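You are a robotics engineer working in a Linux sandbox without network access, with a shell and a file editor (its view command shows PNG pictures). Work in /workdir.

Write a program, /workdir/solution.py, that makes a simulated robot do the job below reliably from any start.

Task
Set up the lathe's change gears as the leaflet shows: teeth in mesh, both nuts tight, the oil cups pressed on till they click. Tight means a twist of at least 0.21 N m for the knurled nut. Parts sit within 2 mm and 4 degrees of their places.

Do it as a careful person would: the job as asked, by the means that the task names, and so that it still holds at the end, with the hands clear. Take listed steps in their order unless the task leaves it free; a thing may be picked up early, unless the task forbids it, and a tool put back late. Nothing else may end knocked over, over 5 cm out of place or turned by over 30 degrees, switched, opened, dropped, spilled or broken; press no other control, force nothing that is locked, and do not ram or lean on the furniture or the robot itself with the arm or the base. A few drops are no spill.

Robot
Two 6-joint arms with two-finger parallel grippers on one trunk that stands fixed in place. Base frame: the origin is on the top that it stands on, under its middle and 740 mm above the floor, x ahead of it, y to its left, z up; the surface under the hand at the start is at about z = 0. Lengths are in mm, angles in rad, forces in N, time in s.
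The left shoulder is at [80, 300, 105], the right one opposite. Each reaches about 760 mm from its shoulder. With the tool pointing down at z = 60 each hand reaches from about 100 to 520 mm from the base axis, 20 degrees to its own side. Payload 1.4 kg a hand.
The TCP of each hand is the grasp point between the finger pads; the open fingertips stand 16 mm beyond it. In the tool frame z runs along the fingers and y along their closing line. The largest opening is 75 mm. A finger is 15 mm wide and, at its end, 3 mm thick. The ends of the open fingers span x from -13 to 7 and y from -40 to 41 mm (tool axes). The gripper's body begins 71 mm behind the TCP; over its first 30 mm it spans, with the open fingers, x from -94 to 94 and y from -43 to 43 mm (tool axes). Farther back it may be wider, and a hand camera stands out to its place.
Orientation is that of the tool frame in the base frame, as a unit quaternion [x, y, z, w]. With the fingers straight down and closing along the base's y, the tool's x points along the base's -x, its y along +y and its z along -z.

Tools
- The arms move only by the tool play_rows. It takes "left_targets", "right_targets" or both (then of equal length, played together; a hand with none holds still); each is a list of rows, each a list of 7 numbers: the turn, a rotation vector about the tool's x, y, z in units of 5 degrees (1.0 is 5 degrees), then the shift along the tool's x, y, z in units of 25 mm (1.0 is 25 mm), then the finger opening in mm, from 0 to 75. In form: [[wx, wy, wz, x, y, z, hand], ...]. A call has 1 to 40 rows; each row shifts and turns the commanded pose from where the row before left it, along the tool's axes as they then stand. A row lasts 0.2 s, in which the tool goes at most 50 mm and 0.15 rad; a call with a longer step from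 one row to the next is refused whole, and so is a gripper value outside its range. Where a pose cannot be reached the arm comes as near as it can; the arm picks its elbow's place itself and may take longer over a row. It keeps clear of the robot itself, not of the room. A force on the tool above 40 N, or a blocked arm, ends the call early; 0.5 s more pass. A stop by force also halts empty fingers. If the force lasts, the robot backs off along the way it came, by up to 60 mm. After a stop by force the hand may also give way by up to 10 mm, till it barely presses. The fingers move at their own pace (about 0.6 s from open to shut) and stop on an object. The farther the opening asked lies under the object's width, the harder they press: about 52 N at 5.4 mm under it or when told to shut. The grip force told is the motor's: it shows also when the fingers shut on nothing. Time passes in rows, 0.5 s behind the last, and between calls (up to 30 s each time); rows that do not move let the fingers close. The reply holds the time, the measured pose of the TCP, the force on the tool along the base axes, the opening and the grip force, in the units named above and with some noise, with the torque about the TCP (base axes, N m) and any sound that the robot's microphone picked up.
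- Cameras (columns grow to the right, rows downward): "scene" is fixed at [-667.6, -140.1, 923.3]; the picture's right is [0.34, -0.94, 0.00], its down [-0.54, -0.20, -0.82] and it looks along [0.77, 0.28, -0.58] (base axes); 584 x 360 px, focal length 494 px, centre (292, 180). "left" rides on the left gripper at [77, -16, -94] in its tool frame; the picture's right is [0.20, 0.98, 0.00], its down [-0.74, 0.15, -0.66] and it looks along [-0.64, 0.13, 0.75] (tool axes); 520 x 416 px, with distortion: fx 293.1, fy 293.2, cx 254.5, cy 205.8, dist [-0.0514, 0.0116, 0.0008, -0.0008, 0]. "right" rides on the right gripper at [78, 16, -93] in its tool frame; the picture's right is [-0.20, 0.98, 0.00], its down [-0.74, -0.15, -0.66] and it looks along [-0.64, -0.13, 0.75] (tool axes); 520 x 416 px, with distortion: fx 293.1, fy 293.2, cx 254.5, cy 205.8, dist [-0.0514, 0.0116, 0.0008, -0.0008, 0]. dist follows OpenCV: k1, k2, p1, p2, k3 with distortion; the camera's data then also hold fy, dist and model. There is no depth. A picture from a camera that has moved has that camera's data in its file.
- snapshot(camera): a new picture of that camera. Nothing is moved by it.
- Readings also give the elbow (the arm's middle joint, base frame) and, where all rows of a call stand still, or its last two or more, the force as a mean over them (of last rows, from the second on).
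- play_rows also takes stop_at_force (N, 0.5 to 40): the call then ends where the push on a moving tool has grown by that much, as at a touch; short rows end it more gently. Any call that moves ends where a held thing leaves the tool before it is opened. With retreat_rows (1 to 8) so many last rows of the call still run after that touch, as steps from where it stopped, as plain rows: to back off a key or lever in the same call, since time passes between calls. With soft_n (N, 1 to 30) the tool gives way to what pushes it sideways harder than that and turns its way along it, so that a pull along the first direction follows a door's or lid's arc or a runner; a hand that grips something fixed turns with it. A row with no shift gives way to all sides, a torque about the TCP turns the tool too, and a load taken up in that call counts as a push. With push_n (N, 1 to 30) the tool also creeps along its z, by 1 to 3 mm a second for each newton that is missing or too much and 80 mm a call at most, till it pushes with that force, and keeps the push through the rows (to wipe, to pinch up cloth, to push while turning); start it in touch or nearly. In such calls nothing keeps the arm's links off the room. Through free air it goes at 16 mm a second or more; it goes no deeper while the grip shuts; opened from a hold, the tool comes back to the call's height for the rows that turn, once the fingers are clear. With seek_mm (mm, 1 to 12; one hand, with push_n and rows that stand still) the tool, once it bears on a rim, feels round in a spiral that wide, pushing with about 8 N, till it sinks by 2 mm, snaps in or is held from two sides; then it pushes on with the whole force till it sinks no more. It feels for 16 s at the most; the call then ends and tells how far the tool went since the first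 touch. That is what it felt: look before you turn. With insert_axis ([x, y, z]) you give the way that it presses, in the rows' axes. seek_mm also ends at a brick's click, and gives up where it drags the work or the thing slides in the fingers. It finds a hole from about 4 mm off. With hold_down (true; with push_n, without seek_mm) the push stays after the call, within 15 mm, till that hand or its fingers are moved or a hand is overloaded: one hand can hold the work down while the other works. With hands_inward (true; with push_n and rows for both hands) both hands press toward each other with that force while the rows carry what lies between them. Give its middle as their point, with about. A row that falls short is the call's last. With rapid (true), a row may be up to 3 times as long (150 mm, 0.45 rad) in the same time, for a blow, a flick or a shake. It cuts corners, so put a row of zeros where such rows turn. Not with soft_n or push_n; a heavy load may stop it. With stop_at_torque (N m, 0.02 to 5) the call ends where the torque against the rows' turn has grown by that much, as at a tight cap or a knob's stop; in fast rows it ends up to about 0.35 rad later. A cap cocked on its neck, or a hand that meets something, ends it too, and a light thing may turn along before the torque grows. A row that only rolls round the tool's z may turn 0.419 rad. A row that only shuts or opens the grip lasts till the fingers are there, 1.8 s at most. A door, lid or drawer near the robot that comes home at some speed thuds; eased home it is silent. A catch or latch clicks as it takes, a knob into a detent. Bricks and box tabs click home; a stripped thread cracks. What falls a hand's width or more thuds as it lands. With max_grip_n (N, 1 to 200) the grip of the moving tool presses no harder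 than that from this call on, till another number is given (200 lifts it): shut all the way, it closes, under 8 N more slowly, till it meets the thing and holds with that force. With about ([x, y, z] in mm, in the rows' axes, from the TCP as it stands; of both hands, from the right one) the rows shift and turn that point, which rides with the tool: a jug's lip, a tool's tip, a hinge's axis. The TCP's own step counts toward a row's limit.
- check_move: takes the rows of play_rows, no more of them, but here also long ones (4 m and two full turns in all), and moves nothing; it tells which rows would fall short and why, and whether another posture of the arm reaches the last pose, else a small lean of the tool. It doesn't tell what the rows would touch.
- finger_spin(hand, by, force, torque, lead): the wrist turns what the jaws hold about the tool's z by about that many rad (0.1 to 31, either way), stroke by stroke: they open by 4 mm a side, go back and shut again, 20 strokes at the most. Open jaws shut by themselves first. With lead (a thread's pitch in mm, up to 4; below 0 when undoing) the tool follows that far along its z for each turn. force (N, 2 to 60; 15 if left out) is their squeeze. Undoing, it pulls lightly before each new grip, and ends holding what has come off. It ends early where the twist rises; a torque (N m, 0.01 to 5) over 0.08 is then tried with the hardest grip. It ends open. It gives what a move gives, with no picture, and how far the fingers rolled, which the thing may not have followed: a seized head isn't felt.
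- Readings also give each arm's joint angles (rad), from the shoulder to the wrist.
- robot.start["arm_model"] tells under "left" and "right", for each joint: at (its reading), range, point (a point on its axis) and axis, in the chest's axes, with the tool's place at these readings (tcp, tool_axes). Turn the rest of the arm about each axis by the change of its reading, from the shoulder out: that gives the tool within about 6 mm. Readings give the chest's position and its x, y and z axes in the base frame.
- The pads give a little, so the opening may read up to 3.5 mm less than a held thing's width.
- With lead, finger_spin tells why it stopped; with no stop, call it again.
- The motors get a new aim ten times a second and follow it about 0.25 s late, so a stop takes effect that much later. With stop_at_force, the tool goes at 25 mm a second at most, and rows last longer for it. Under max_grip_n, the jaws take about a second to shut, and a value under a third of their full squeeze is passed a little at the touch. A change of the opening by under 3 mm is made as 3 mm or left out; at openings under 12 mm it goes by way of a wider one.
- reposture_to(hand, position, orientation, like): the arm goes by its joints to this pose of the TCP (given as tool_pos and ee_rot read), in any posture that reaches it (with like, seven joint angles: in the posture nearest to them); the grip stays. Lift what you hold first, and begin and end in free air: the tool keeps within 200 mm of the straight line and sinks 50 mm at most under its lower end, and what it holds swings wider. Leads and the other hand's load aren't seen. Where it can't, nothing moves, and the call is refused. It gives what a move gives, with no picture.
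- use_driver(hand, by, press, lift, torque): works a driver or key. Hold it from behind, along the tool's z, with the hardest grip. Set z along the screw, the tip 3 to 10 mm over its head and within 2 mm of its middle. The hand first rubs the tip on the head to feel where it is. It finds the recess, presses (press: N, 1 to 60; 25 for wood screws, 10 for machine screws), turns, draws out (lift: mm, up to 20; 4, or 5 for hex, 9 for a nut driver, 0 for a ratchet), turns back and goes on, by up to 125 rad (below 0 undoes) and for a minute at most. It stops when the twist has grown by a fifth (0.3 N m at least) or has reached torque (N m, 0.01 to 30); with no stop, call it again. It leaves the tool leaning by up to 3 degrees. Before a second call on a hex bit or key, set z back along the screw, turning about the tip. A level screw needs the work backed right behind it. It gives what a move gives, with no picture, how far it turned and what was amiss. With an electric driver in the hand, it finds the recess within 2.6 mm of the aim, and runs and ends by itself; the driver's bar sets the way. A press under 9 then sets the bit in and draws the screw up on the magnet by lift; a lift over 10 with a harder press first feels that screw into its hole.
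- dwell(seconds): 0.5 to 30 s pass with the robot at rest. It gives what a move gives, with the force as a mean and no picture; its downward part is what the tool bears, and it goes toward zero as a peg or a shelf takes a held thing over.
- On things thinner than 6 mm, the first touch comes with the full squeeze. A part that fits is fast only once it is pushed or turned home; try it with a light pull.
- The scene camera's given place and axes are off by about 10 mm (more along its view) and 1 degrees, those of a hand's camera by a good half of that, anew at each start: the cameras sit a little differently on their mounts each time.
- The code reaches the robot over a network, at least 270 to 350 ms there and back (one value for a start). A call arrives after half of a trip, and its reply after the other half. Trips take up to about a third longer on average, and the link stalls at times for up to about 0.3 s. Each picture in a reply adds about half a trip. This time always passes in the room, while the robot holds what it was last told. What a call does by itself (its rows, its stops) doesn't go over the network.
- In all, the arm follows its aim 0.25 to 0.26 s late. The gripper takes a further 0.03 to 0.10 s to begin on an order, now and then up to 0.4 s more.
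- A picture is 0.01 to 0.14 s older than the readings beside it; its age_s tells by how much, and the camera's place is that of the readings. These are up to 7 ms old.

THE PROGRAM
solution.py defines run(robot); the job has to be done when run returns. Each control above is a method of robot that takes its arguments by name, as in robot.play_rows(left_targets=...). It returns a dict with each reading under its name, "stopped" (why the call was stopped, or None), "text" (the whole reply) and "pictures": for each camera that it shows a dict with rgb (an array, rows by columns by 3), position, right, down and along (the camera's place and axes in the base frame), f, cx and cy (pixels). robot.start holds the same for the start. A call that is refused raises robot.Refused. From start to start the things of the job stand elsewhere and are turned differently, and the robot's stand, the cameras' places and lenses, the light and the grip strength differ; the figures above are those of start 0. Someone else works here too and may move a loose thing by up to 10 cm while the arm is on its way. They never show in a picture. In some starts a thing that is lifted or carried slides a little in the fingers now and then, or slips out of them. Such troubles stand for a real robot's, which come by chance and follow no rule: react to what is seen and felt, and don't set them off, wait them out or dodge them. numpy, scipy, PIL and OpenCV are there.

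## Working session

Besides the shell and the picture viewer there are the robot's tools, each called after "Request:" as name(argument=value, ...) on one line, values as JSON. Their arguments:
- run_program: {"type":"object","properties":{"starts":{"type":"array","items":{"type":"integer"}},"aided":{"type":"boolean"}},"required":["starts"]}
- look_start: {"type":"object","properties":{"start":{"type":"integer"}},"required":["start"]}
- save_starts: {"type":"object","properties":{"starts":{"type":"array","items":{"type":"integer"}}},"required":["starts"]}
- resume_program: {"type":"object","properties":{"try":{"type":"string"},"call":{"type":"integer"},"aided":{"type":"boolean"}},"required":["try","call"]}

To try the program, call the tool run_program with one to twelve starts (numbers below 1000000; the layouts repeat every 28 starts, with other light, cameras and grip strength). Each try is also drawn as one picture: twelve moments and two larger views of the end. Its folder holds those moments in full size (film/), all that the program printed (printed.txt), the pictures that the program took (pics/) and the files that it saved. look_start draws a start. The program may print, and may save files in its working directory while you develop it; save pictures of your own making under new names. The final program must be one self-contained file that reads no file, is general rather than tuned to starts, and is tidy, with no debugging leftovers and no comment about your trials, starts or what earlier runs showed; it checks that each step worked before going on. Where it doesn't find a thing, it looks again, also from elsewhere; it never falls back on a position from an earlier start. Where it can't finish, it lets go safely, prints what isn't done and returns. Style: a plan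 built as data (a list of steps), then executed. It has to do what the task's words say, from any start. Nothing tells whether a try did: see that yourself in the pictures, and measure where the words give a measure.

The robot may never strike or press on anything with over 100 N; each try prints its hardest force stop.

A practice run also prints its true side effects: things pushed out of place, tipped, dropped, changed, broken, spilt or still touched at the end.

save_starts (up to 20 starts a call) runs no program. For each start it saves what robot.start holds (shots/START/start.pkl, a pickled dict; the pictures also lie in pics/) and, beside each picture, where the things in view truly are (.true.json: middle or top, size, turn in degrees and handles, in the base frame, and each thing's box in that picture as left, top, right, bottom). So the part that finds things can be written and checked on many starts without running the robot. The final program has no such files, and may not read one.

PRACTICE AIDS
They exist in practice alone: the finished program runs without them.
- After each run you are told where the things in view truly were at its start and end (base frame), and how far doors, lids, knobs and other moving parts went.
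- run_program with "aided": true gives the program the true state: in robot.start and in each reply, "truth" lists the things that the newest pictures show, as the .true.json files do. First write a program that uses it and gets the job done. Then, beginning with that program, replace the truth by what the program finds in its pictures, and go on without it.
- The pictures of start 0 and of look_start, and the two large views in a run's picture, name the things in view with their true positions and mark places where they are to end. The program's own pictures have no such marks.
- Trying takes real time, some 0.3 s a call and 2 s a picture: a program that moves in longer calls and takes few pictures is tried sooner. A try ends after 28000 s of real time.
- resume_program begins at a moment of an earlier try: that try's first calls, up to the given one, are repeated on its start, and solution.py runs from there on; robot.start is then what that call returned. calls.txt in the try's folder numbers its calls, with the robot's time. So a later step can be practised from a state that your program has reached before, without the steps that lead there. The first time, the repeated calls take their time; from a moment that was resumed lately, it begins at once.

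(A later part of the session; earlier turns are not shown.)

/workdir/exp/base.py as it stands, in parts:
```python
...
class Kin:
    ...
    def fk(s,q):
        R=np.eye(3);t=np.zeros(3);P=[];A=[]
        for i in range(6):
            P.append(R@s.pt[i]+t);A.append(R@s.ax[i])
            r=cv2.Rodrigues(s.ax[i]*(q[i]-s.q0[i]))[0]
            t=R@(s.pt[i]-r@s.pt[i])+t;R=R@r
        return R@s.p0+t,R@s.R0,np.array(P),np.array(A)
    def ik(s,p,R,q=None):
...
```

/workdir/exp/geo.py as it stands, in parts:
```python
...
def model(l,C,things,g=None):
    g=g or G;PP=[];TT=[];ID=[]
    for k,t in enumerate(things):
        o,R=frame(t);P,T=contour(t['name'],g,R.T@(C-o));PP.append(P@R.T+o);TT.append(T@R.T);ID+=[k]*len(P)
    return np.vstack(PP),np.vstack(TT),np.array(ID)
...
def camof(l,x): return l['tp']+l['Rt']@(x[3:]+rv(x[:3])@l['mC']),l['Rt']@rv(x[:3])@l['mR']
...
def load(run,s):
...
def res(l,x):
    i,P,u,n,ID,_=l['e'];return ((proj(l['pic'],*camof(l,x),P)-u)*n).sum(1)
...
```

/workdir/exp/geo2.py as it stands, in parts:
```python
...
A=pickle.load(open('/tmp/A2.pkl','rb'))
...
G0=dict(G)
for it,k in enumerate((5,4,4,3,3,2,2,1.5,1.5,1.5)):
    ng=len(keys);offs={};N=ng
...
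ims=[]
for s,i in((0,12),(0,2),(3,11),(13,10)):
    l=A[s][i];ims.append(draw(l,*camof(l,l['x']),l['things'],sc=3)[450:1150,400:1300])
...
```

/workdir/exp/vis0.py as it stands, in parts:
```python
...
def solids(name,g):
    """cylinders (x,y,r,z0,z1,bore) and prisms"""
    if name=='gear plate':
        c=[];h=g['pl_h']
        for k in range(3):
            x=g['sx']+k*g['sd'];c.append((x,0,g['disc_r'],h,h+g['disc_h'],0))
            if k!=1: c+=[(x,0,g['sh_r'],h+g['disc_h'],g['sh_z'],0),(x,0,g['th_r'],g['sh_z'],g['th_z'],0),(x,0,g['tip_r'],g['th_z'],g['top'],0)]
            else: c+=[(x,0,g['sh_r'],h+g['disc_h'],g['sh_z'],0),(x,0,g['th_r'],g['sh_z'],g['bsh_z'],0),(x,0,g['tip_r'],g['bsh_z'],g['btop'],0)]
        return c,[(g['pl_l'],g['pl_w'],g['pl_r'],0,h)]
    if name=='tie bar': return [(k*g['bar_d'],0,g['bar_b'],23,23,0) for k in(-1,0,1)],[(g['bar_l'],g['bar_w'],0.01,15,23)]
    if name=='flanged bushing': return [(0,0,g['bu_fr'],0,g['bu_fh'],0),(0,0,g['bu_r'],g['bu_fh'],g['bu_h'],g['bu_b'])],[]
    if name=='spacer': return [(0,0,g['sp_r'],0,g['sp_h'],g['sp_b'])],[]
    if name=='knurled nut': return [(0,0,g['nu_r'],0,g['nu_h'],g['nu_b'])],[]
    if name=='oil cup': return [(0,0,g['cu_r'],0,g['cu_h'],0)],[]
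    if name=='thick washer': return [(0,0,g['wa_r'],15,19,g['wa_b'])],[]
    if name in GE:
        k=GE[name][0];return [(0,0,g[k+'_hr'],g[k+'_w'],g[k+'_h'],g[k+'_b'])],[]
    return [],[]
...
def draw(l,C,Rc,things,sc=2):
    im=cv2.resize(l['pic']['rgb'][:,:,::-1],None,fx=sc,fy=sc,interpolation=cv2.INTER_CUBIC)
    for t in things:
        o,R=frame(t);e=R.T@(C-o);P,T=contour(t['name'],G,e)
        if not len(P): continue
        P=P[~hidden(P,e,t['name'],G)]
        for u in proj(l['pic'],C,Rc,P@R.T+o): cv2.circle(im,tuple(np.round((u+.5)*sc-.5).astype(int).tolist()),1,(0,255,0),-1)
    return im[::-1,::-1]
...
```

View /workdir/view/a.png

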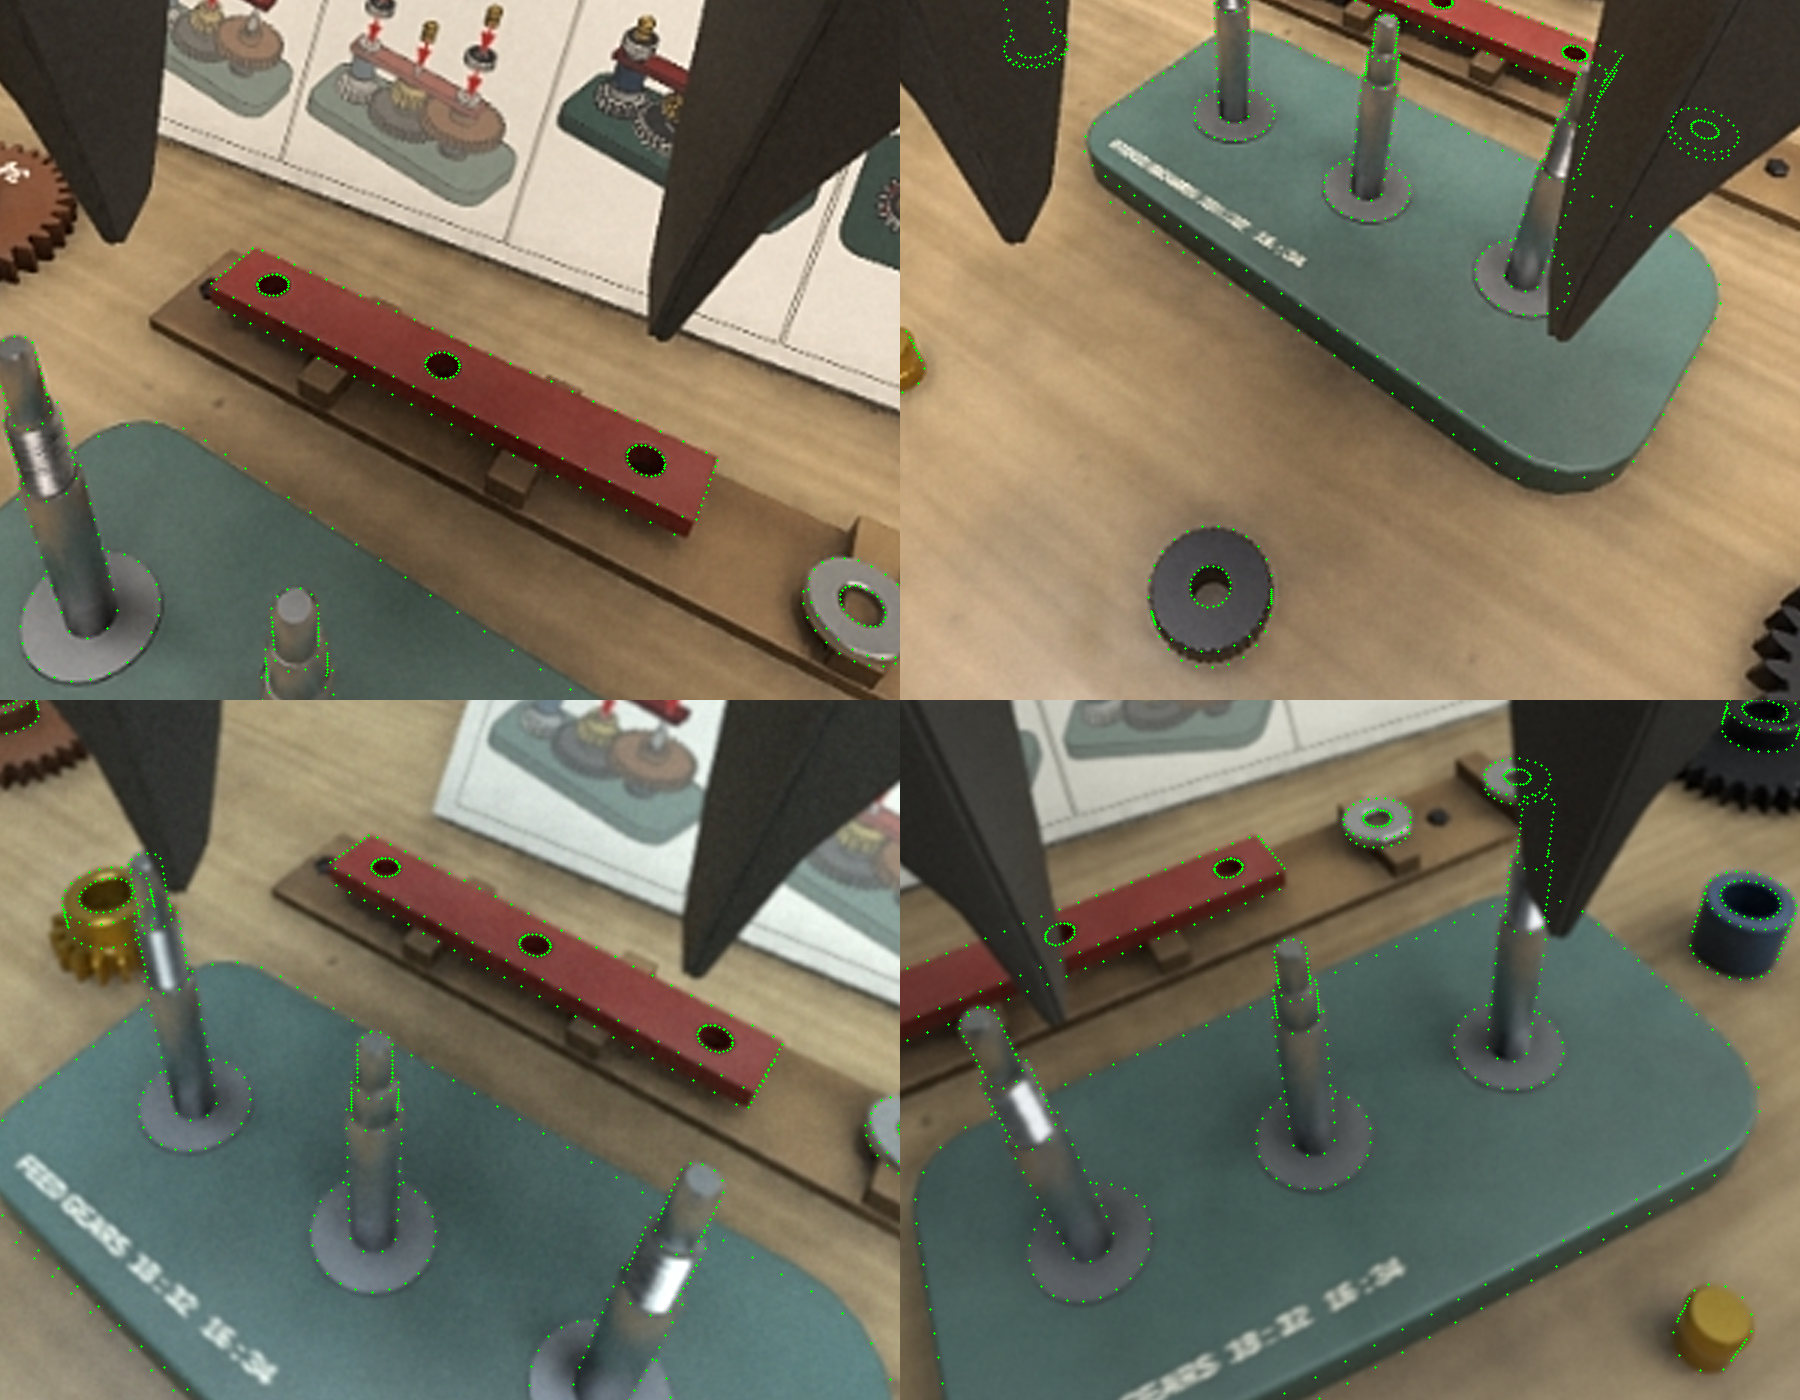

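```bash
cd /workdir/exp; python3 - <<'E'
import re,pickle
G=pickle.load(open('G.pkl','rb'));G.update(pl_w=57,pl_h=17.7,disc_h=0.7,th_z=94,bu_fh=3,bu_fr=13.5,pl_r=22);pickle.dump(G,open('G.pkl','wb'))
s=open('geo2.py').read()
s=s.replace("(5,4,4,3,3,2,2,1.5,1.5,1.5)","(4,3,3,2,2,1.5,1.5,1.5)").replace("((0,12),(0,2),(3,11),(13,10))","((0,13),(0,2),(3,11),(13,10))")
s=s[:s.index("ims=[]")]+"""l=A[0][13];a=draw(l,*camof(l,l['x']),l['things'],sc=5)[1380:,:800];l=A[13][10];b=draw(l,*camof(l,l['x']),l['things'],sc=3)[540:1240,400:1300]
cv2.imwrite('/workdir/view/a.png',np.hstack([a,b]))
"""
open('geo2.py','w').write(s)
E
time python3 geo2.py
```

```text
0 0.2989779189229086
1 0.2801641672849726
2 0.27618799358606827
3 0.26038859784606416
4 0.25950165092945376
5 0.24926822632550633
6 0.2512247562408329
7 0.2502718269824951
{'pl_h': 16.63, 'pl_r': 20.69, 'pl_l': 112.1, 'pl_w': 56.16, 'sx': -70.48, 'sd': 62.96, 'disc_r': 15.5, 'disc_h': 1.88, 'sh_r': 5.95, 'sh_z': 69.77, 'th_r': 4.88, 'th_z': 93.42, 'tip_r': 3.46, 'top': 105.32, 'bsh_z': 79.27, 'btop': 91.04, 'bu_fr': 13.6, 'bu_fh': 3.38, 'bu_r': 8.86, 'bu_h': 50.26, 'bu_b': 6.18, 'sp_r': 13.75, 'sp_h': 23.21, 'sp_b': 9.03, 'nu_r': 15.79, 'nu_h': 13.75, 'nu_b': 5.17, 'cu_r': 6.83, 'cu_h': 17.28, 'wa_r': 12.77, 'wa_b': 5.28, 'st_w': 12.53, 'st_hr': 15.04, 'st_h': 23.57, 'st_b': 8.96, 'br_w': 12.44, 'br_hr': 15.04, 'br_h': 23.4, 'br_b': 9.01, 'ir_w': 13.19, 'ir_hr': 14.91, 'ir_h': 23.76, 'ir_b': 8.77, 'fi_w': 12.91, 'fi_hr': 14.96, 'fi_h': 23.7, 'fi_b': 8.93, 'bar_b': 5.12, 'bar_d': 63.03, 'bar_l': 80.0, 'bar_w': 11.95}
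real	0m45.368s
user	1m12.334s
sys	0m1.161s
```

View /workdir/view/a.png

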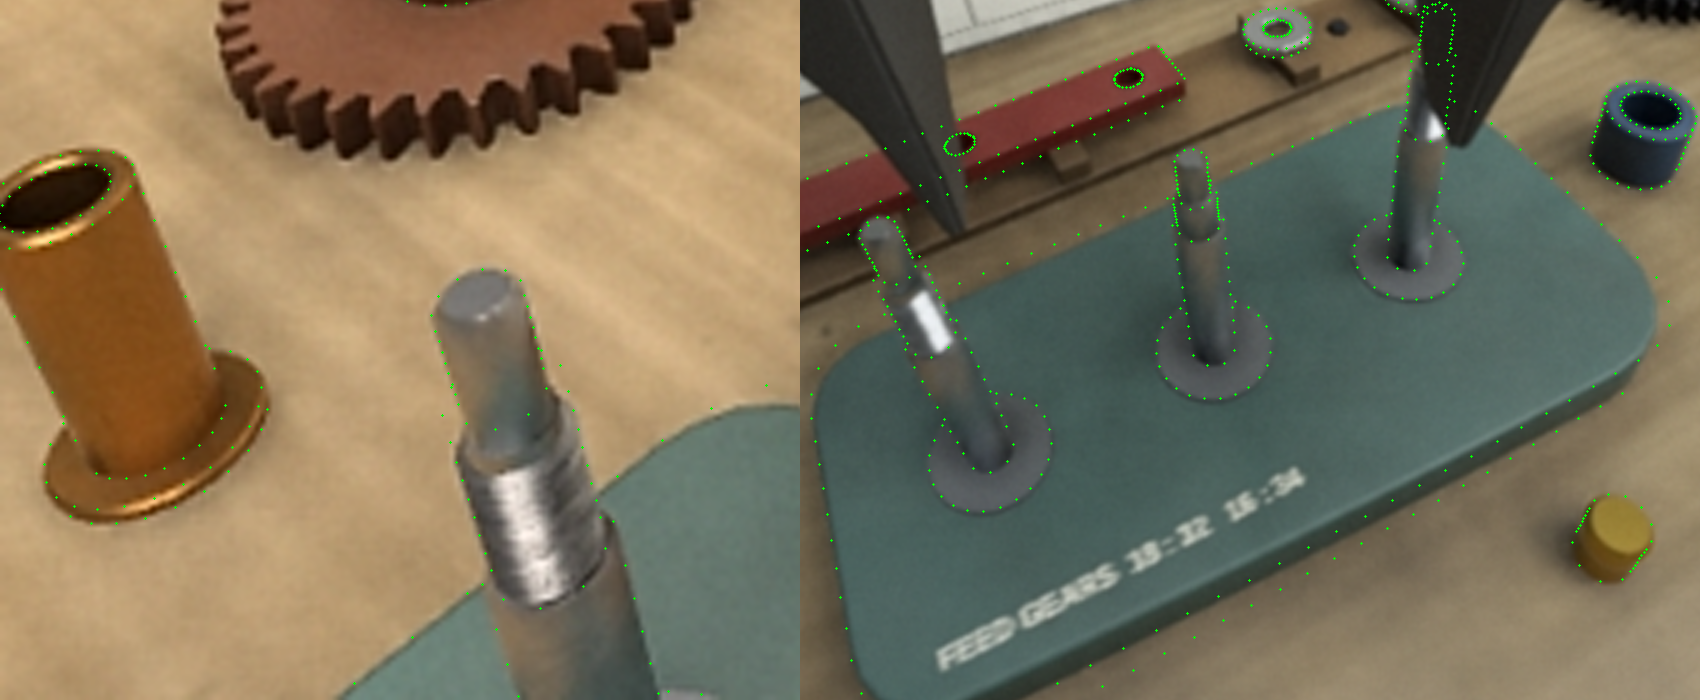

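```bash
cd /workdir/exp; python3 - <<'E'
import re,pickle
s=open('vis0.py').read()
s=s.replace("[(g['pl_l'],g['pl_w'],g['pl_r'],0,h)]","[(g['pl_l'],g['pl_w'],g['pl_r'],g['pl_z0'],h)]");open('vis0.py','w').write(s)
G=pickle.load(open('G.pkl','rb'));G.update(pl_w=56.5,pl_h=17.8,disc_h=0.7,th_z=91,pl_z0=5.);pickle.dump(G,open('G.pkl','wb'))
E
python3 geo2.py | tail -2
cat > kin1.py <<'E'
from geo import *
A=pickle.load(open('/tmp/A2.pkl','rb'))
for s,L in A.items():
    st=pickle.load(open(f'/workdir/shots/{s}/start.pkl','rb'));sd=L[0]['side'];K=Kin(st,sd);D=[]
    qp=K.q0
    for l in L:
        q=K.ik(l['tp'],l['Rt'],np.array(l['rep'][sd+'_joint angles'])[K.idx])[0];dirn=np.sign(l['qc']-q)
        if not l['e'] or len(l['e'][0])<250: continue
        r=res(l,l['x']);J=np.array([(res(l,l['x']+1e-5*e)-r)/1e-5 for e in np.eye(6)]).T
        cov=np.linalg.inv(J.T@J/0.8**2)
        p,R,P,Ax=K.fk(q);com=[(P[1]+P[2])/2,(P[2]+P[3])/2,P[4],(P[5]+p)/2];ms=[1,1,.5,.8]
        tau=np.array([sum(m*Ax[j]@np.cross(c-P[j],[0,0,-9.81e-3]) for m,c,k in zip(ms,com,(1,2,3,5)) if k>=j) for j in range(6)])
        Jq=np.vstack([R.T@Ax.T,R.T@np.cross(Ax,p-P).T])
        D.append(dict(q=q,x=l['x'],cov=cov,Jq=Jq,tau=tau,dirn=dirn,R=R,p=p,tag=l['tag']))
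    def sk(v): return np.cross(np.eye(3),v)
    def design(d,use):
        c=[];sg=[]
        if 'off' in use: c.append(d['Jq']);sg+=[.03]*6
        if 'tool' in use: c.append(np.eye(6));sg+=[.04]*3+[4]*3
        if 'base' in use: Rt=d['R'].T;c.append(np.block([[Rt,np.zeros((3,3))],[-Rt@sk(d['p']-K.pt[0]),Rt]]));sg+=[.01]*3+[4]*3
        if 'sag' in use: c.append((d['Jq']*d['tau'])[:,1:5]);sg+=[.003,.005,.02,.02]
        if 'dir' in use: c.append(d['Jq']*d['dirn']);sg+=[.005]*6
        if 'gain' in use: c.append(d['Jq']*(d['q']-K.q0));sg+=[.01]*6
        return np.hstack(c),np.array(sg)
    for use in (('tool',),('off',),('off','tool'),('off','tool','base'),('off','tool','sag'),('off','tool','dir'),('off','tool','gain'),('off','tool','base','sag','dir','gain')):
        sg=design(D[0],use)[1];N0=np.diag([.002]*3+[.4]*3)**2;Hs=[];bs=[]
        for d in D:
            M=design(d,use)[0];W=np.linalg.inv(d['cov']+N0);Hs.append(M.T@W@M);bs.append(M.T@W@d['x'])
        H=sum(Hs)+np.diag(sg**-2.);b=sum(bs);th=np.linalg.solve(H,b)
        E=np.array([d['x']-design(d,use)[0]@np.linalg.solve(H-h,b-bb) for d,h,bb in zip(D,Hs,bs)])
        print(s,use,'loo rot',np.degrees(E[:,:3]).std(0),'pos',E[:,3:].std(0), (th/np.where(sg<1,.001,1)).round(0) if len(use) in(2,6) else '')
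    print('meas sd',np.degrees(np.median([np.sqrt(np.diag(d['cov']))[:3] for d in D],0)),np.median([np.sqrt(np.diag(d['cov']))[3:] for d in D],0))
E
python3 kin1.py
```

```text
7 0.25336305797099
{'pl_h': 16.57, 'pl_r': 21.05, 'pl_l': 112.14, 'pl_w': 56.01, 'sx': -70.47, 'sd': 62.95, 'disc_r': 15.5, 'disc_h': 1.98, 'sh_r': 5.95, 'sh_z': 70.37, 'th_r': 4.87, 'th_z': 90.24, 'tip_r': 3.45, 'top': 105.37, 'bsh_z': 80.2, 'btop': 91.09, 'bu_fr': 13.61, 'bu_fh': 3.36, 'bu_r': 8.86, 'bu_h': 50.27, 'bu_b': 6.18, 'sp_r': 13.75, 'sp_h': 23.22, 'sp_b': 9.03, 'nu_r': 15.8, 'nu_h': 13.71, 'nu_b': 5.16, 'cu_r': 6.83, 'cu_h': 17.28, 'wa_r': 12.78, 'wa_b': 5.26, 'st_w': 12.55, 'st_hr': 15.05, 'st_h': 23.57, 'st_b': 8.96, 'br_w': 12.43, 'br_hr': 15.04, 'br_h': 23.42, 'br_b': 9.01, 'ir_w': 13.22, 'ir_hr': 14.92, 'ir_h': 23.79, 'ir_b': 8.75, 'fi_w': 12.9, 'fi_hr': 14.96, 'fi_h': 23.69, 'fi_b': 8.93, 'bar_b': 5.12, 'bar_d': 63.03, 'bar_l': 80.0, 'bar_w': 11.95, 'pl_z0': 4.39}
0 ('tool',) loo rot [0.43 0.39 0.22] pos [1.1  0.93 0.88] 
0 ('off',) loo rot [0.33 0.35 0.24] pos [0.86 1.13 1.08] 
0 ('off', 'tool') loo rot [0.32 0.34 0.23] pos [0.91 0.89 0.98] [  3.   7.  -1.   6.   2. -15.  -7.  -1.  24.  -2.   0.  -2.]
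0 ('off', 'tool', 'base') loo rot [0.1  0.23 0.16] pos [0.53 0.8  0.44] 
0 ('off', 'tool', 'sag') loo rot [0.32 0.31 0.23] pos [0.89 0.93 0.97] 
0 ('off', 'tool', 'dir') loo rot [0.31 0.35 0.19] pos [0.88 0.91 1.01] 
0 ('off', 'tool', 'gain') loo rot [0.32 0.34 0.22] pos [0.92 0.95 0.99] 
0 ('off', 'tool', 'base', 'sag', 'dir', 'gain') loo rot [0.08 0.15 0.1 ] pos [0.49 0.56 0.33] [ -1.  16.   1.  16.  -2. -17.  -4.  -1.  25.  -1.   1.   0.   2. -18.   0.   3.  -2.  -2.  -0.  -1.  10.   6.  -2.  -0.   1.  -0.  -2.   0.   2.   5.  -2.   2.   0.  -3.]
meas sd [0.03 0.04 0.02] [0.1  0.1  0.11]
3 ('tool',) loo rot [0.93 0.93 0.2 ] pos [1.45 2.29 1.86] 
3 ('off',) loo rot [0.19 0.27 0.21] pos [1.66 2.6  1.22] 
3 ('off', 'tool') loo rot [0.19 0.3  0.2 ] pos [1.85 2.53 1.01] [ 13. -26.  31. -37.  24.  18.  -6.  -9. -25.  -1.  -2.  -2.]
3 ('off', 'tool', 'base') loo rot [0.07 0.26 0.18] pos [0.47 0.63 0.3 ] 
3 ('off', 'tool', 'sag') loo rot [0.23 0.25 0.21] pos [1.77 2.47 0.63] 
3 ('off', 'tool', 'dir') loo rot [0.29 0.32 0.19] pos [1.57 2.31 1.16] 
3 ('off', 'tool', 'gain') loo rot [0.2  0.27 0.32] pos [1.18 1.29 0.79] 
3 ('off', 'tool', 'base', 'sag', 'dir', 'gain') loo rot [0.09 0.13 0.14] pos [0.47 0.72 0.25] [  7.  -5.  -1. -23.  24.  16.  -2.  -5. -24.  -2.  -1.   3.  -0. -12.  -1.  -6.  -0.  -0.   1.  -1.  10.   3.  -1.  -0.   0.  -0.  -0.  -0.   2.   2.   1.  -2.   3.  -3.]
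meas sd [0.03 0.04 0.02] [0.1  0.08 0.11]
13 ('tool',) loo rot [1.16 1.61 0.46] pos [4.45 3.77 2.95] 
13 ('off',) loo rot [1.51 1.75 0.45] pos [4.95 3.51 3.13] 
13 ('off', 'tool') loo rot [1.46 1.8  0.45] pos [4.66 4.04 2.52] [ -4. -21.  51. -46. -11.  30. -38. -21.  21.  -1.   7.  -7.]
13 ('off', 'tool', 'base') loo rot [1.69 1.87 0.4 ] pos [4.72 4.02 2.41] 
13 ('off', 'tool', 'sag') loo rot [1.3  1.96 0.45] pos [4.83 4.29 3.05] 
13 ('off', 'tool', 'dir') loo rot [1.63 1.87 0.48] pos [4.69 3.94 2.58] 
13 ('off', 'tool', 'gain') loo rot [1.52 1.84 0.64] pos [4.23 3.79 3.18] 
13 ('off', 'tool', 'base', 'sag', 'dir', 'gain') loo rot [1.61 2.13 0.56] pos [4.59 3.91 3.4 ] [  -6.   52.   14.   13.  -22.   29.  -39.  -41.   19.   -3.    7.   -4.  -11.   -4.   -1.   -8.   -6.   -7.   -6.  -11.   16. -136.    1.    3.    1.    1.    0.   -0.   -5.  -21.  -25.    4.    1.
   -2.]
meas sd [0.03 0.05 0.03] [0.11 0.1  0.14]
```

```bash
cd /workdir
cat > /tmp/hand.py <<'E'
import pickle,numpy as np,cv2
from scipy.spatial.transform import Rotation as Rot
ims=[]
for s,ax in((12,'x'),(1,'x'),(28,'x'),(6,'y')):
    st=pickle.load(open(f'/workdir/shots/{s}/start.pkl','rb'));p=st['pictures']['scene'];sd='left' if ax=='x' else 'right'
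    R=Rot.from_quat(st[sd+'_ee_rot']).as_matrix();o=np.array(st[sd+'_tool_pos'])
    a,z=np.meshgrid(np.arange(-140,140,.6),np.arange(-330,60,.6))
    P=o+(a[...,None]*R[:,0] if ax=='x' else a[...,None]*R[:,1])+z[...,None]*R[:,2]-p['position']
    d=P@p['along'];u=P@p['right']/d*p['f']+p['cx'];v=P@p['down']/d*p['f']+p['cy']
    im=cv2.remap((255*(p['rgb'][:,:,::-1]/255)**.6).astype(np.uint8),u.astype('f'),v.astype('f'),cv2.INTER_CUBIC)
    for x in range(-120,121,40):
        cv2.putText(im,str(x),(int((x+140)/.6)-12,12),0,.4,(0,0,255))
        for y in range(-320,41,40): cv2.circle(im,(int((x+140)/.6),int((y+330)/.6)),2,(0,255,255),-1);cv2.putText(im,str(y),(0,int((y+330)/.6)+4),0,.35,(0,0,255))
    ims.append(im)
cv2.imwrite('/workdir/view/a.png',np.hstack(ims))
E
python3 /tmp/hand.py
```

```text
(no output)
```

View /workdir/view/a.png

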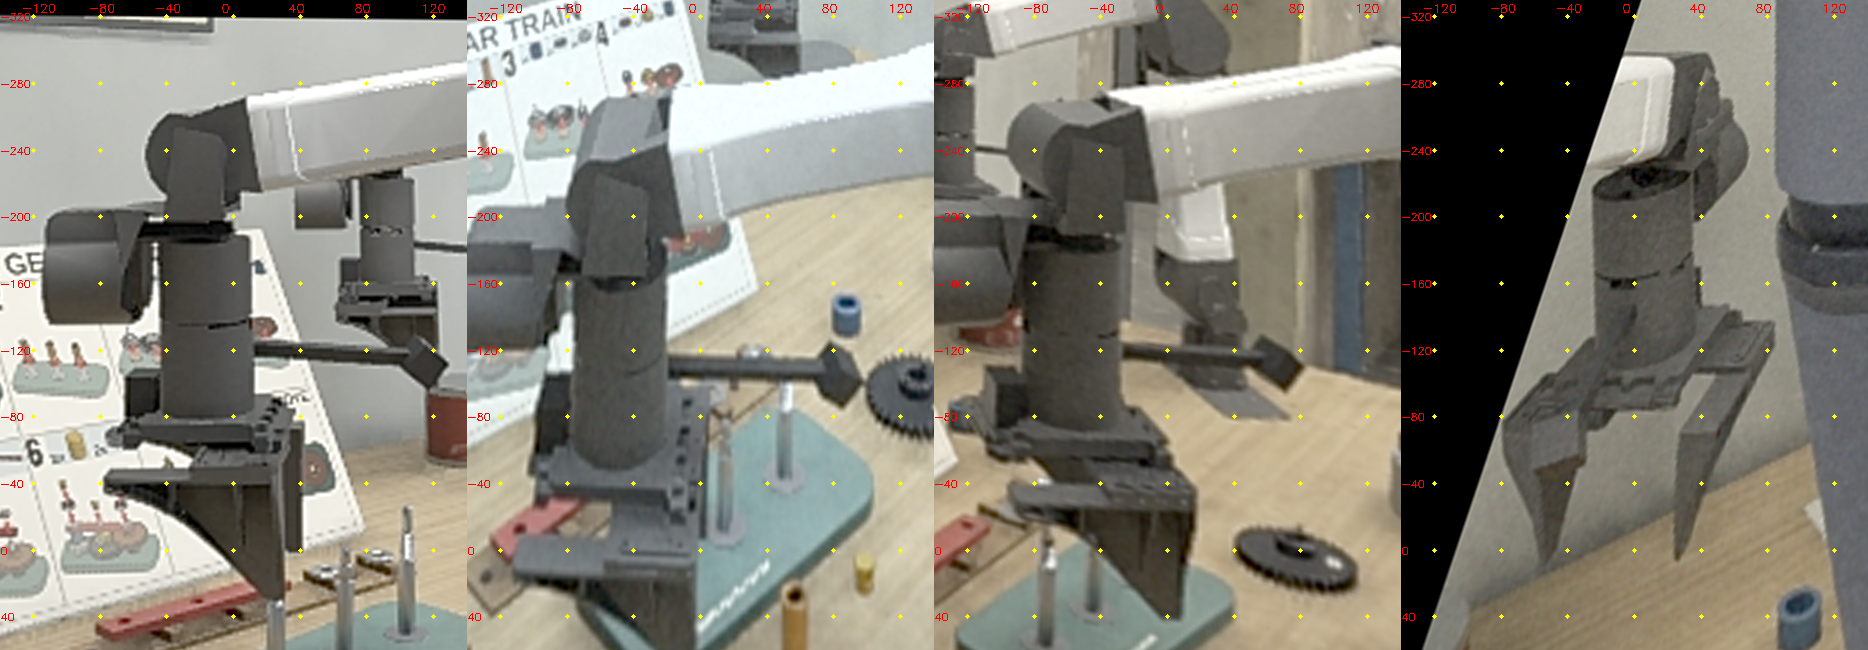

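```bash
cd /workdir; mkdir -p src
cat > src/01_math.py <<'E'
import itertools
from dataclasses import dataclass, field

import cv2
import numpy as np
from scipy.spatial.transform import Rotation

UP = np.array([0.0, 0.0, 1.0])


# ---------------------------------------------------------------- poses

def turn(vector):
    """The rotation matrix of a rotation vector."""
    return cv2.Rodrigues(np.asarray(vector, float))[0]


def turn_of(matrix):
    """The rotation vector of a rotation matrix."""
    return Rotation.from_matrix(matrix).as_rotvec()


def pose(position=(0, 0, 0), rotation=None):
    """A 4 x 4 pose."""
    result = np.eye(4)
    result[:3, 3] = position
    if rotation is not None:
        result[:3, :3] = rotation
    return result


def upright(x, y, z=0.0, yaw=0.0):
    return pose((x, y, z), turn(UP * yaw))


def inverse(frame):
    return pose(-frame[:3, :3].T @ frame[:3, 3], frame[:3, :3].T)


def apply(frame, points):
    return np.asarray(points, float) @ frame[:3, :3].T + frame[:3, 3]


def twisted(frame, twist):
    """The pose after a turn and a shift (six numbers) in its own axes."""
    return frame @ pose(twist[3:], turn(twist[:3]))


def twist_between(first, second):
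    step = inverse(first) @ second
    return np.r_[turn_of(step[:3, :3]), step[:3, 3]]


def shifted(frame, shift):
    return pose(shift) @ frame


def skew(vector):
    return np.cross(np.eye(3), vector)


def adjoint(frame):
    """Takes a twist in the frame's own axes to the axes that the frame is given in."""
    rotation = frame[:3, :3]
    return np.block([[rotation, np.zeros((3, 3))], [skew(frame[:3, 3]) @ rotation, rotation]])


def unit(vectors):
    return vectors / np.maximum(np.linalg.norm(vectors, axis=-1, keepdims=True), 1e-9)


def wrap(angle, period=2 * np.pi):
    return (angle + period / 2) % period - period / 2


def yaw_of(frame):
    return np.arctan2(frame[1, 0], frame[0, 0])


def lean_of(frame):
    """The angle between the frame's z and the vertical, in degrees."""
    return np.degrees(np.arccos(np.clip(frame[2, 2], -1, 1)))


def hand_axes(heading, tilt):
    """Tool axes with a level closing line, the fingers leaning by tilt toward heading (rad)."""
    return turn(UP * heading) @ turn([0, -tilt, 0]) @ np.diag([-1.0, 1.0, -1.0])


# ---------------------------------------------------------------- kinematics

class Chain:
    """The six moving joints of one arm, from the robot's own arm model."""

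    MOVING = [0, 1, 3, 4, 5, 6]
    SQUARE = np.array([0, 0, np.pi / 2, np.pi / 2, np.pi / 2, 0])

    def __init__(self, model, chest):
        self.home = np.array(model["at"])[self.MOVING]
        self.limits = np.array(model["range"])[self.MOVING]
        self.points = np.array(model["point"])[self.MOVING] + chest
        self.axes = unit(np.array(model["axis"])[self.MOVING])
        self.tool = pose(np.array(model["tcp"]) + chest,
                         Rotation.from_matrix(np.array(model["tool_axes"]).T).as_matrix())
        tool, points, axes = self.links(self.SQUARE)
        self.base = points[0]
        self.signs = np.sign([axes[0, 2], axes[4, 0], axes[5, 2]])
        wrist = np.array([points[5, 0], self.base[1], points[4, 2]])
        self.wrist_in_tool = apply(inverse(tool), wrist)
        self.square_axes = tool[:3, :3]
        self.shoulder, self.upper, self.fore, self.neck = (
            complex(v[0], v[2]) for v in
            (points[1] - self.base, points[2] - points[1], points[3] - points[2], wrist - points[3]))

    def links(self, q):
        """The tool's pose, and a point and the direction of each joint's axis."""
        frame, points, axes = np.eye(4), [], []
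        for point, axis, angle in zip(self.points, self.axes, q - self.home):
            points.append(apply(frame, point))
            axes.append(frame[:3, :3] @ axis)
            rotation = turn(axis * angle)
            frame = frame @ pose(point - rotation @ point, rotation)
        return frame @ self.tool, np.array(points), np.array(axes)

    def forward(self, q):
        return self.links(q)[0]

    def joints(self, tool):
        """The joint angles of a tool pose, limits aside; None if the arm is too short."""
        wrist = apply(tool, self.wrist_in_tool) - self.base
        swing = np.arctan2(wrist[1], wrist[0])
        r = turn(-UP * swing) @ tool[:3, :3] @ self.square_axes.T
        pitch = np.arctan2(r[0, 2], r[2, 2])
        side, roll = -np.arcsin(np.clip(r[1, 2], -1, 1)), np.arctan2(r[1, 0], r[1, 1])
        reach = complex(np.hypot(*wrist[:2]), wrist[2]) - self.neck * np.exp(-1j * pitch) - self.shoulder
        a, b = abs(self.upper), abs(self.fore)
        bend = (abs(reach) ** 2 - a * a - b * b) / (2 * a * b)
        if abs(bend) > 1:
            return None
        elbow = np.arccos(bend) + np.angle(self.fore / self.upper)
        lift = np.angle((self.upper + self.fore * np.exp(-1j * elbow)) / reach)
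        return self.SQUARE + [self.signs[0] * swing, lift, elbow, pitch - lift - elbow,
                              self.signs[1] * side, self.signs[2] * roll]

    def margin(self, q):
        """How far the joints are from their limits and the elbow from straight (rad)."""
        if q is None:
            return -1.0
        straight = self.SQUARE[2] + np.angle(self.fore / self.upper)
        return min((q - self.limits[:, 0]).min(), (self.limits[:, 1] - q).min(), (q[2] - straight) / 3)
E
cat > /tmp/t.py <<'E'
exec(open('/workdir/src/01_math.py').read())
import pickle,time
st=pickle.load(open('/workdir/shots/3/start.pkl','rb'))
for sd in('left','right'):
    K=Chain(st['arm_model'][sd],np.array(st['chest position']));E=[];t=time.time()
    for i in range(300):
        q=np.random.uniform([-2,-.5,.5,-1,.7,-2],[2,1,2,1.5,2.4,2]);T=K.forward(q);q2=K.joints(T)
        if q2 is not None and np.abs(q2-q).max()<1: E.append(np.r_[q2-q,twist_between(T,K.forward(q2))])
    print(len(E),np.abs(E).max(0).round(4),K.wrist_in_tool,K.signs,(time.time()-t)/300)
L=pickle.load(open('/workdir/runs/006_start3/log.pkl','rb'))
o=np.array([Rotation.from_quat(l['rep']['left_ee_rot']).as_matrix().T@(l['pic']['position']-l['rep']['left_tool_pos']) for l in L]);print(o.mean(0),o.std(0))
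E
python3 /tmp/t.py
cat src/01_math.py > solution.py; cat >> solution.py <<'E'
import pickle
def run(robot):
    K=Chain(robot.start['arm_model']['left'],np.array(robot.start['chest position']));rng=np.random.default_rng(1);log=[]
    S=dict(c=K.home.copy(),q=K.home.copy())
    D=np.array([5,15,13,13,15,14])*1e-3
    def play(qs,tag,des):
        rows=[];T=K.forward(S['c'])
        for q in qs:
            N=K.forward(q);t=twist_between(T,N);T=N;rows.append([float(x) for x in np.r_[t[:3]/np.radians(5),t[3:]/25,75]])
        r=robot.play_rows(left_targets=rows);S['c']=np.array(qs[-1])
        M=pose(r['left_tool_pos'],Rotation.from_quat(r['left_ee_rot']).as_matrix());S['q']=K.joints(M)
        log.append((tag,(S['q']-des)*1000,M[:3,3]-K.forward(des)[:3,3],(S['c']-S['q'])*1000))
    line=lambda a,b,n:[a+(b-a)*t for t in np.linspace(0,1,n+1)[1:]]
    for p,h,t in (((400,330,170),.1,.3),((330,450,150),.9,.2),((300,350,100),-.5,0.)):
        T=pose(p,hand_axes(h,t));q0=K.joints(T)
        play(line(S['c'],q0,16),'go',q0)
        for k in range(4):
            Tk=shifted(T,rng.normal(0,2.5,3));des=K.joints(Tk)
            s=np.sign(K.joints(shifted(Tk,[0,0,-10]))-des);s[[0,4,5]]=1
            c=des+s*D
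            for it in range(4):
                back=c-s*D*3
                play([back,back]+line(back,c,3 if k%2 else 5),f'same{k%2}_{it}',des);c=c+(des-S['q'])
            c=S['c']-(S['q']-des)*0;d2=K.joints(shifted(Tk,[0,0,-10]))
            play(line(S['c'],S['c']+d2-des,3),'down10',d2)
            d3=K.joints(shifted(Tk,[0,0,-40]));play(line(S['c'],S['c']+d3-d2,6),'down40',d3)
        for k in range(5):
            des=K.joints(shifted(T,rng.normal(0,2.5,3)))
            for it in range(5):
                q=S['q'];sl=np.clip(S['c']-q,-D*.85,D*.85);S['c']=q+sl;e=des-q
                c=np.where(np.abs(e)>np.array([.7,1.5,1.2,1.5,2,4])*1e-3,des+np.sign(e)*D*.85,S['c'])
                play(line(S['c'],c,2 if it else 4),f'inv{it}',des)
    pickle.dump(log,open('log.pkl','wb'))
E
```

```text
282 [0.0088 0.0007 0.0012 0.0046 0.0033 0.0097 0.0001 0.0001 0.0002 0.053
 0.0561 0.0478] [-4.39090318e+01  3.18515765e-02 -1.66307064e+02] [-1.  1.  1.] 0.00035532792409261065
286 [0.0022 0.0003 0.0007 0.0004 0.0004 0.002  0.0001 0.0001 0.0002 0.0681
 0.0494 0.046 ] [-4.39792107e+01 -2.39201472e-02 -1.66347063e+02] [ 1. -1. -1.] 0.00039957284927368166
[ 78.02976461 -16.02769875 -93.51151991] [0.35632145 0.48770408 0.19373051]
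```

Request:
run_program(starts=[3])

```text
start 3: the program crashed; ended at 186 s after 108 calls; force stops 0; side effects: none; picture: runs/007_start3/film.png
truly, at the start (base frame, mm): gear plate middle [380.0, 175.0, 53.0], turned -135.0 degrees; flanged bushing middle [378.0, 408.0, 26.0], turned 42.0 degrees; flanged bushing middle [526.0, 417.0, 26.0], turned -130.0 degrees; flanged bushing middle [298.0, 230.0, 26.0], turned 29.0 degrees; small steel gear middle [624.0, 449.0, 12.0], turned -45.0 degrees; large iron gear middle [182.0, 25.0, 14.0], turned -112.0 degrees; small brass gear middle [517.0, 257.0, 12.0], turned -55.0 degrees; large fiber gear middle [665.0, 320.0, 12.0], turned 64.0 degrees; spacer middle [262.0, -33.0, 12.0], turned 14.0 degrees; spacer middle [226.0, -189.0, 12.0], turned 4.0 degrees; tie bar middle [475.0, 115.0, 19.0], turned -137.0 degrees; thick washer middle [391.0, 26.0, 17.0], turned -135.0 degrees; thick washer middle [351.0, -14.0, 17.0], turned -135.0 degrees; knurled nut middle [222.0, 281.0, 7.0], turned 67.0 degrees; knurled nut middle [231.0, -83.0, 7.0], turned 156.0 degrees; oil cup middle [490.0, 538.0, 9.0], turned 161.0 degrees
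truly, at the end (base frame, mm): gear plate middle [380.0, 175.0, 53.0], turned -135.0 degrees; flanged bushing middle [378.0, 408.0, 26.0], turned 42.0 degrees; flanged bushing middle [298.0, 230.0, 26.0], turned 29.0 degrees; small steel gear middle [624.0, 449.0, 12.0], turned -45.0 degrees; large iron gear middle [182.0, 25.0, 14.0], turned -112.0 degrees; small brass gear middle [517.0, 257.0, 12.0], turned -55.0 degrees; large fiber gear middle [665.0, 320.0, 12.0], turned 64.0 degrees; spacer middle [262.0, -33.0, 12.0], turned 14.0 degrees; spacer middle [226.0, -189.0, 12.0], turned 4.0 degrees; tie bar middle [475.0, 115.0, 19.0], turned -137.0 degrees; thick washer middle [391.0, 26.0, 17.0], turned -135.0 degrees; thick washer middle [351.0, -14.0, 17.0], turned -135.0 degrees; knurled nut middle [222.0, 281.0, 7.0], turned 67.0 degrees; knurled nut middle [231.0, -83.0, 7.0], turned 156.0 degrees; oil cup middle [490.0, 538.0, 9.0], turned 161.0 degrees; oil cup middle [200.0, 224.0, 9.0], turned 12.0 degrees
Traceback (most recent call last):
  File "solution.py", line 173, in run
    play([back,back]+line(back,c,3 if k%2 else 5),f'same{k%2}_{it}',des);c=c+(des-S['q'])
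    ~~~~^^^^^^^^^^^^^^^^^^^^^^^^^^^^^^^^^^^^^^^^^^^^^^^^^^^^^^^^^^^^^^^^
  File "solution.py", line 160, in play
    r=robot.play_rows(left_targets=rows);S['c']=np.array(qs[-1])
Refused: row 1 steps farther than a row can; nothing moved
```

```bash
cd /workdir; python3 - <<'E'
import pickle,numpy as np,glob,collections
np.set_printoptions(suppress=True,linewidth=200,precision=1)
L=pickle.load(open(sorted(glob.glob('runs/*_start3/log.pkl'))[-1],'rb'));B=collections.defaultdict(list)
for l in L:B[l[0]].append(np.r_[l[1],l[2]])
for k,v in B.items():print(k,np.sqrt((np.array(v)**2).mean(0)),np.abs(v).max(0)[6:])
for l in L[1:13]+L[25:35]:print(*l)
E
```

```text
Traceback (most recent call last):
  File "<stdin>", line 4, in <module>
KeyError: 0
```

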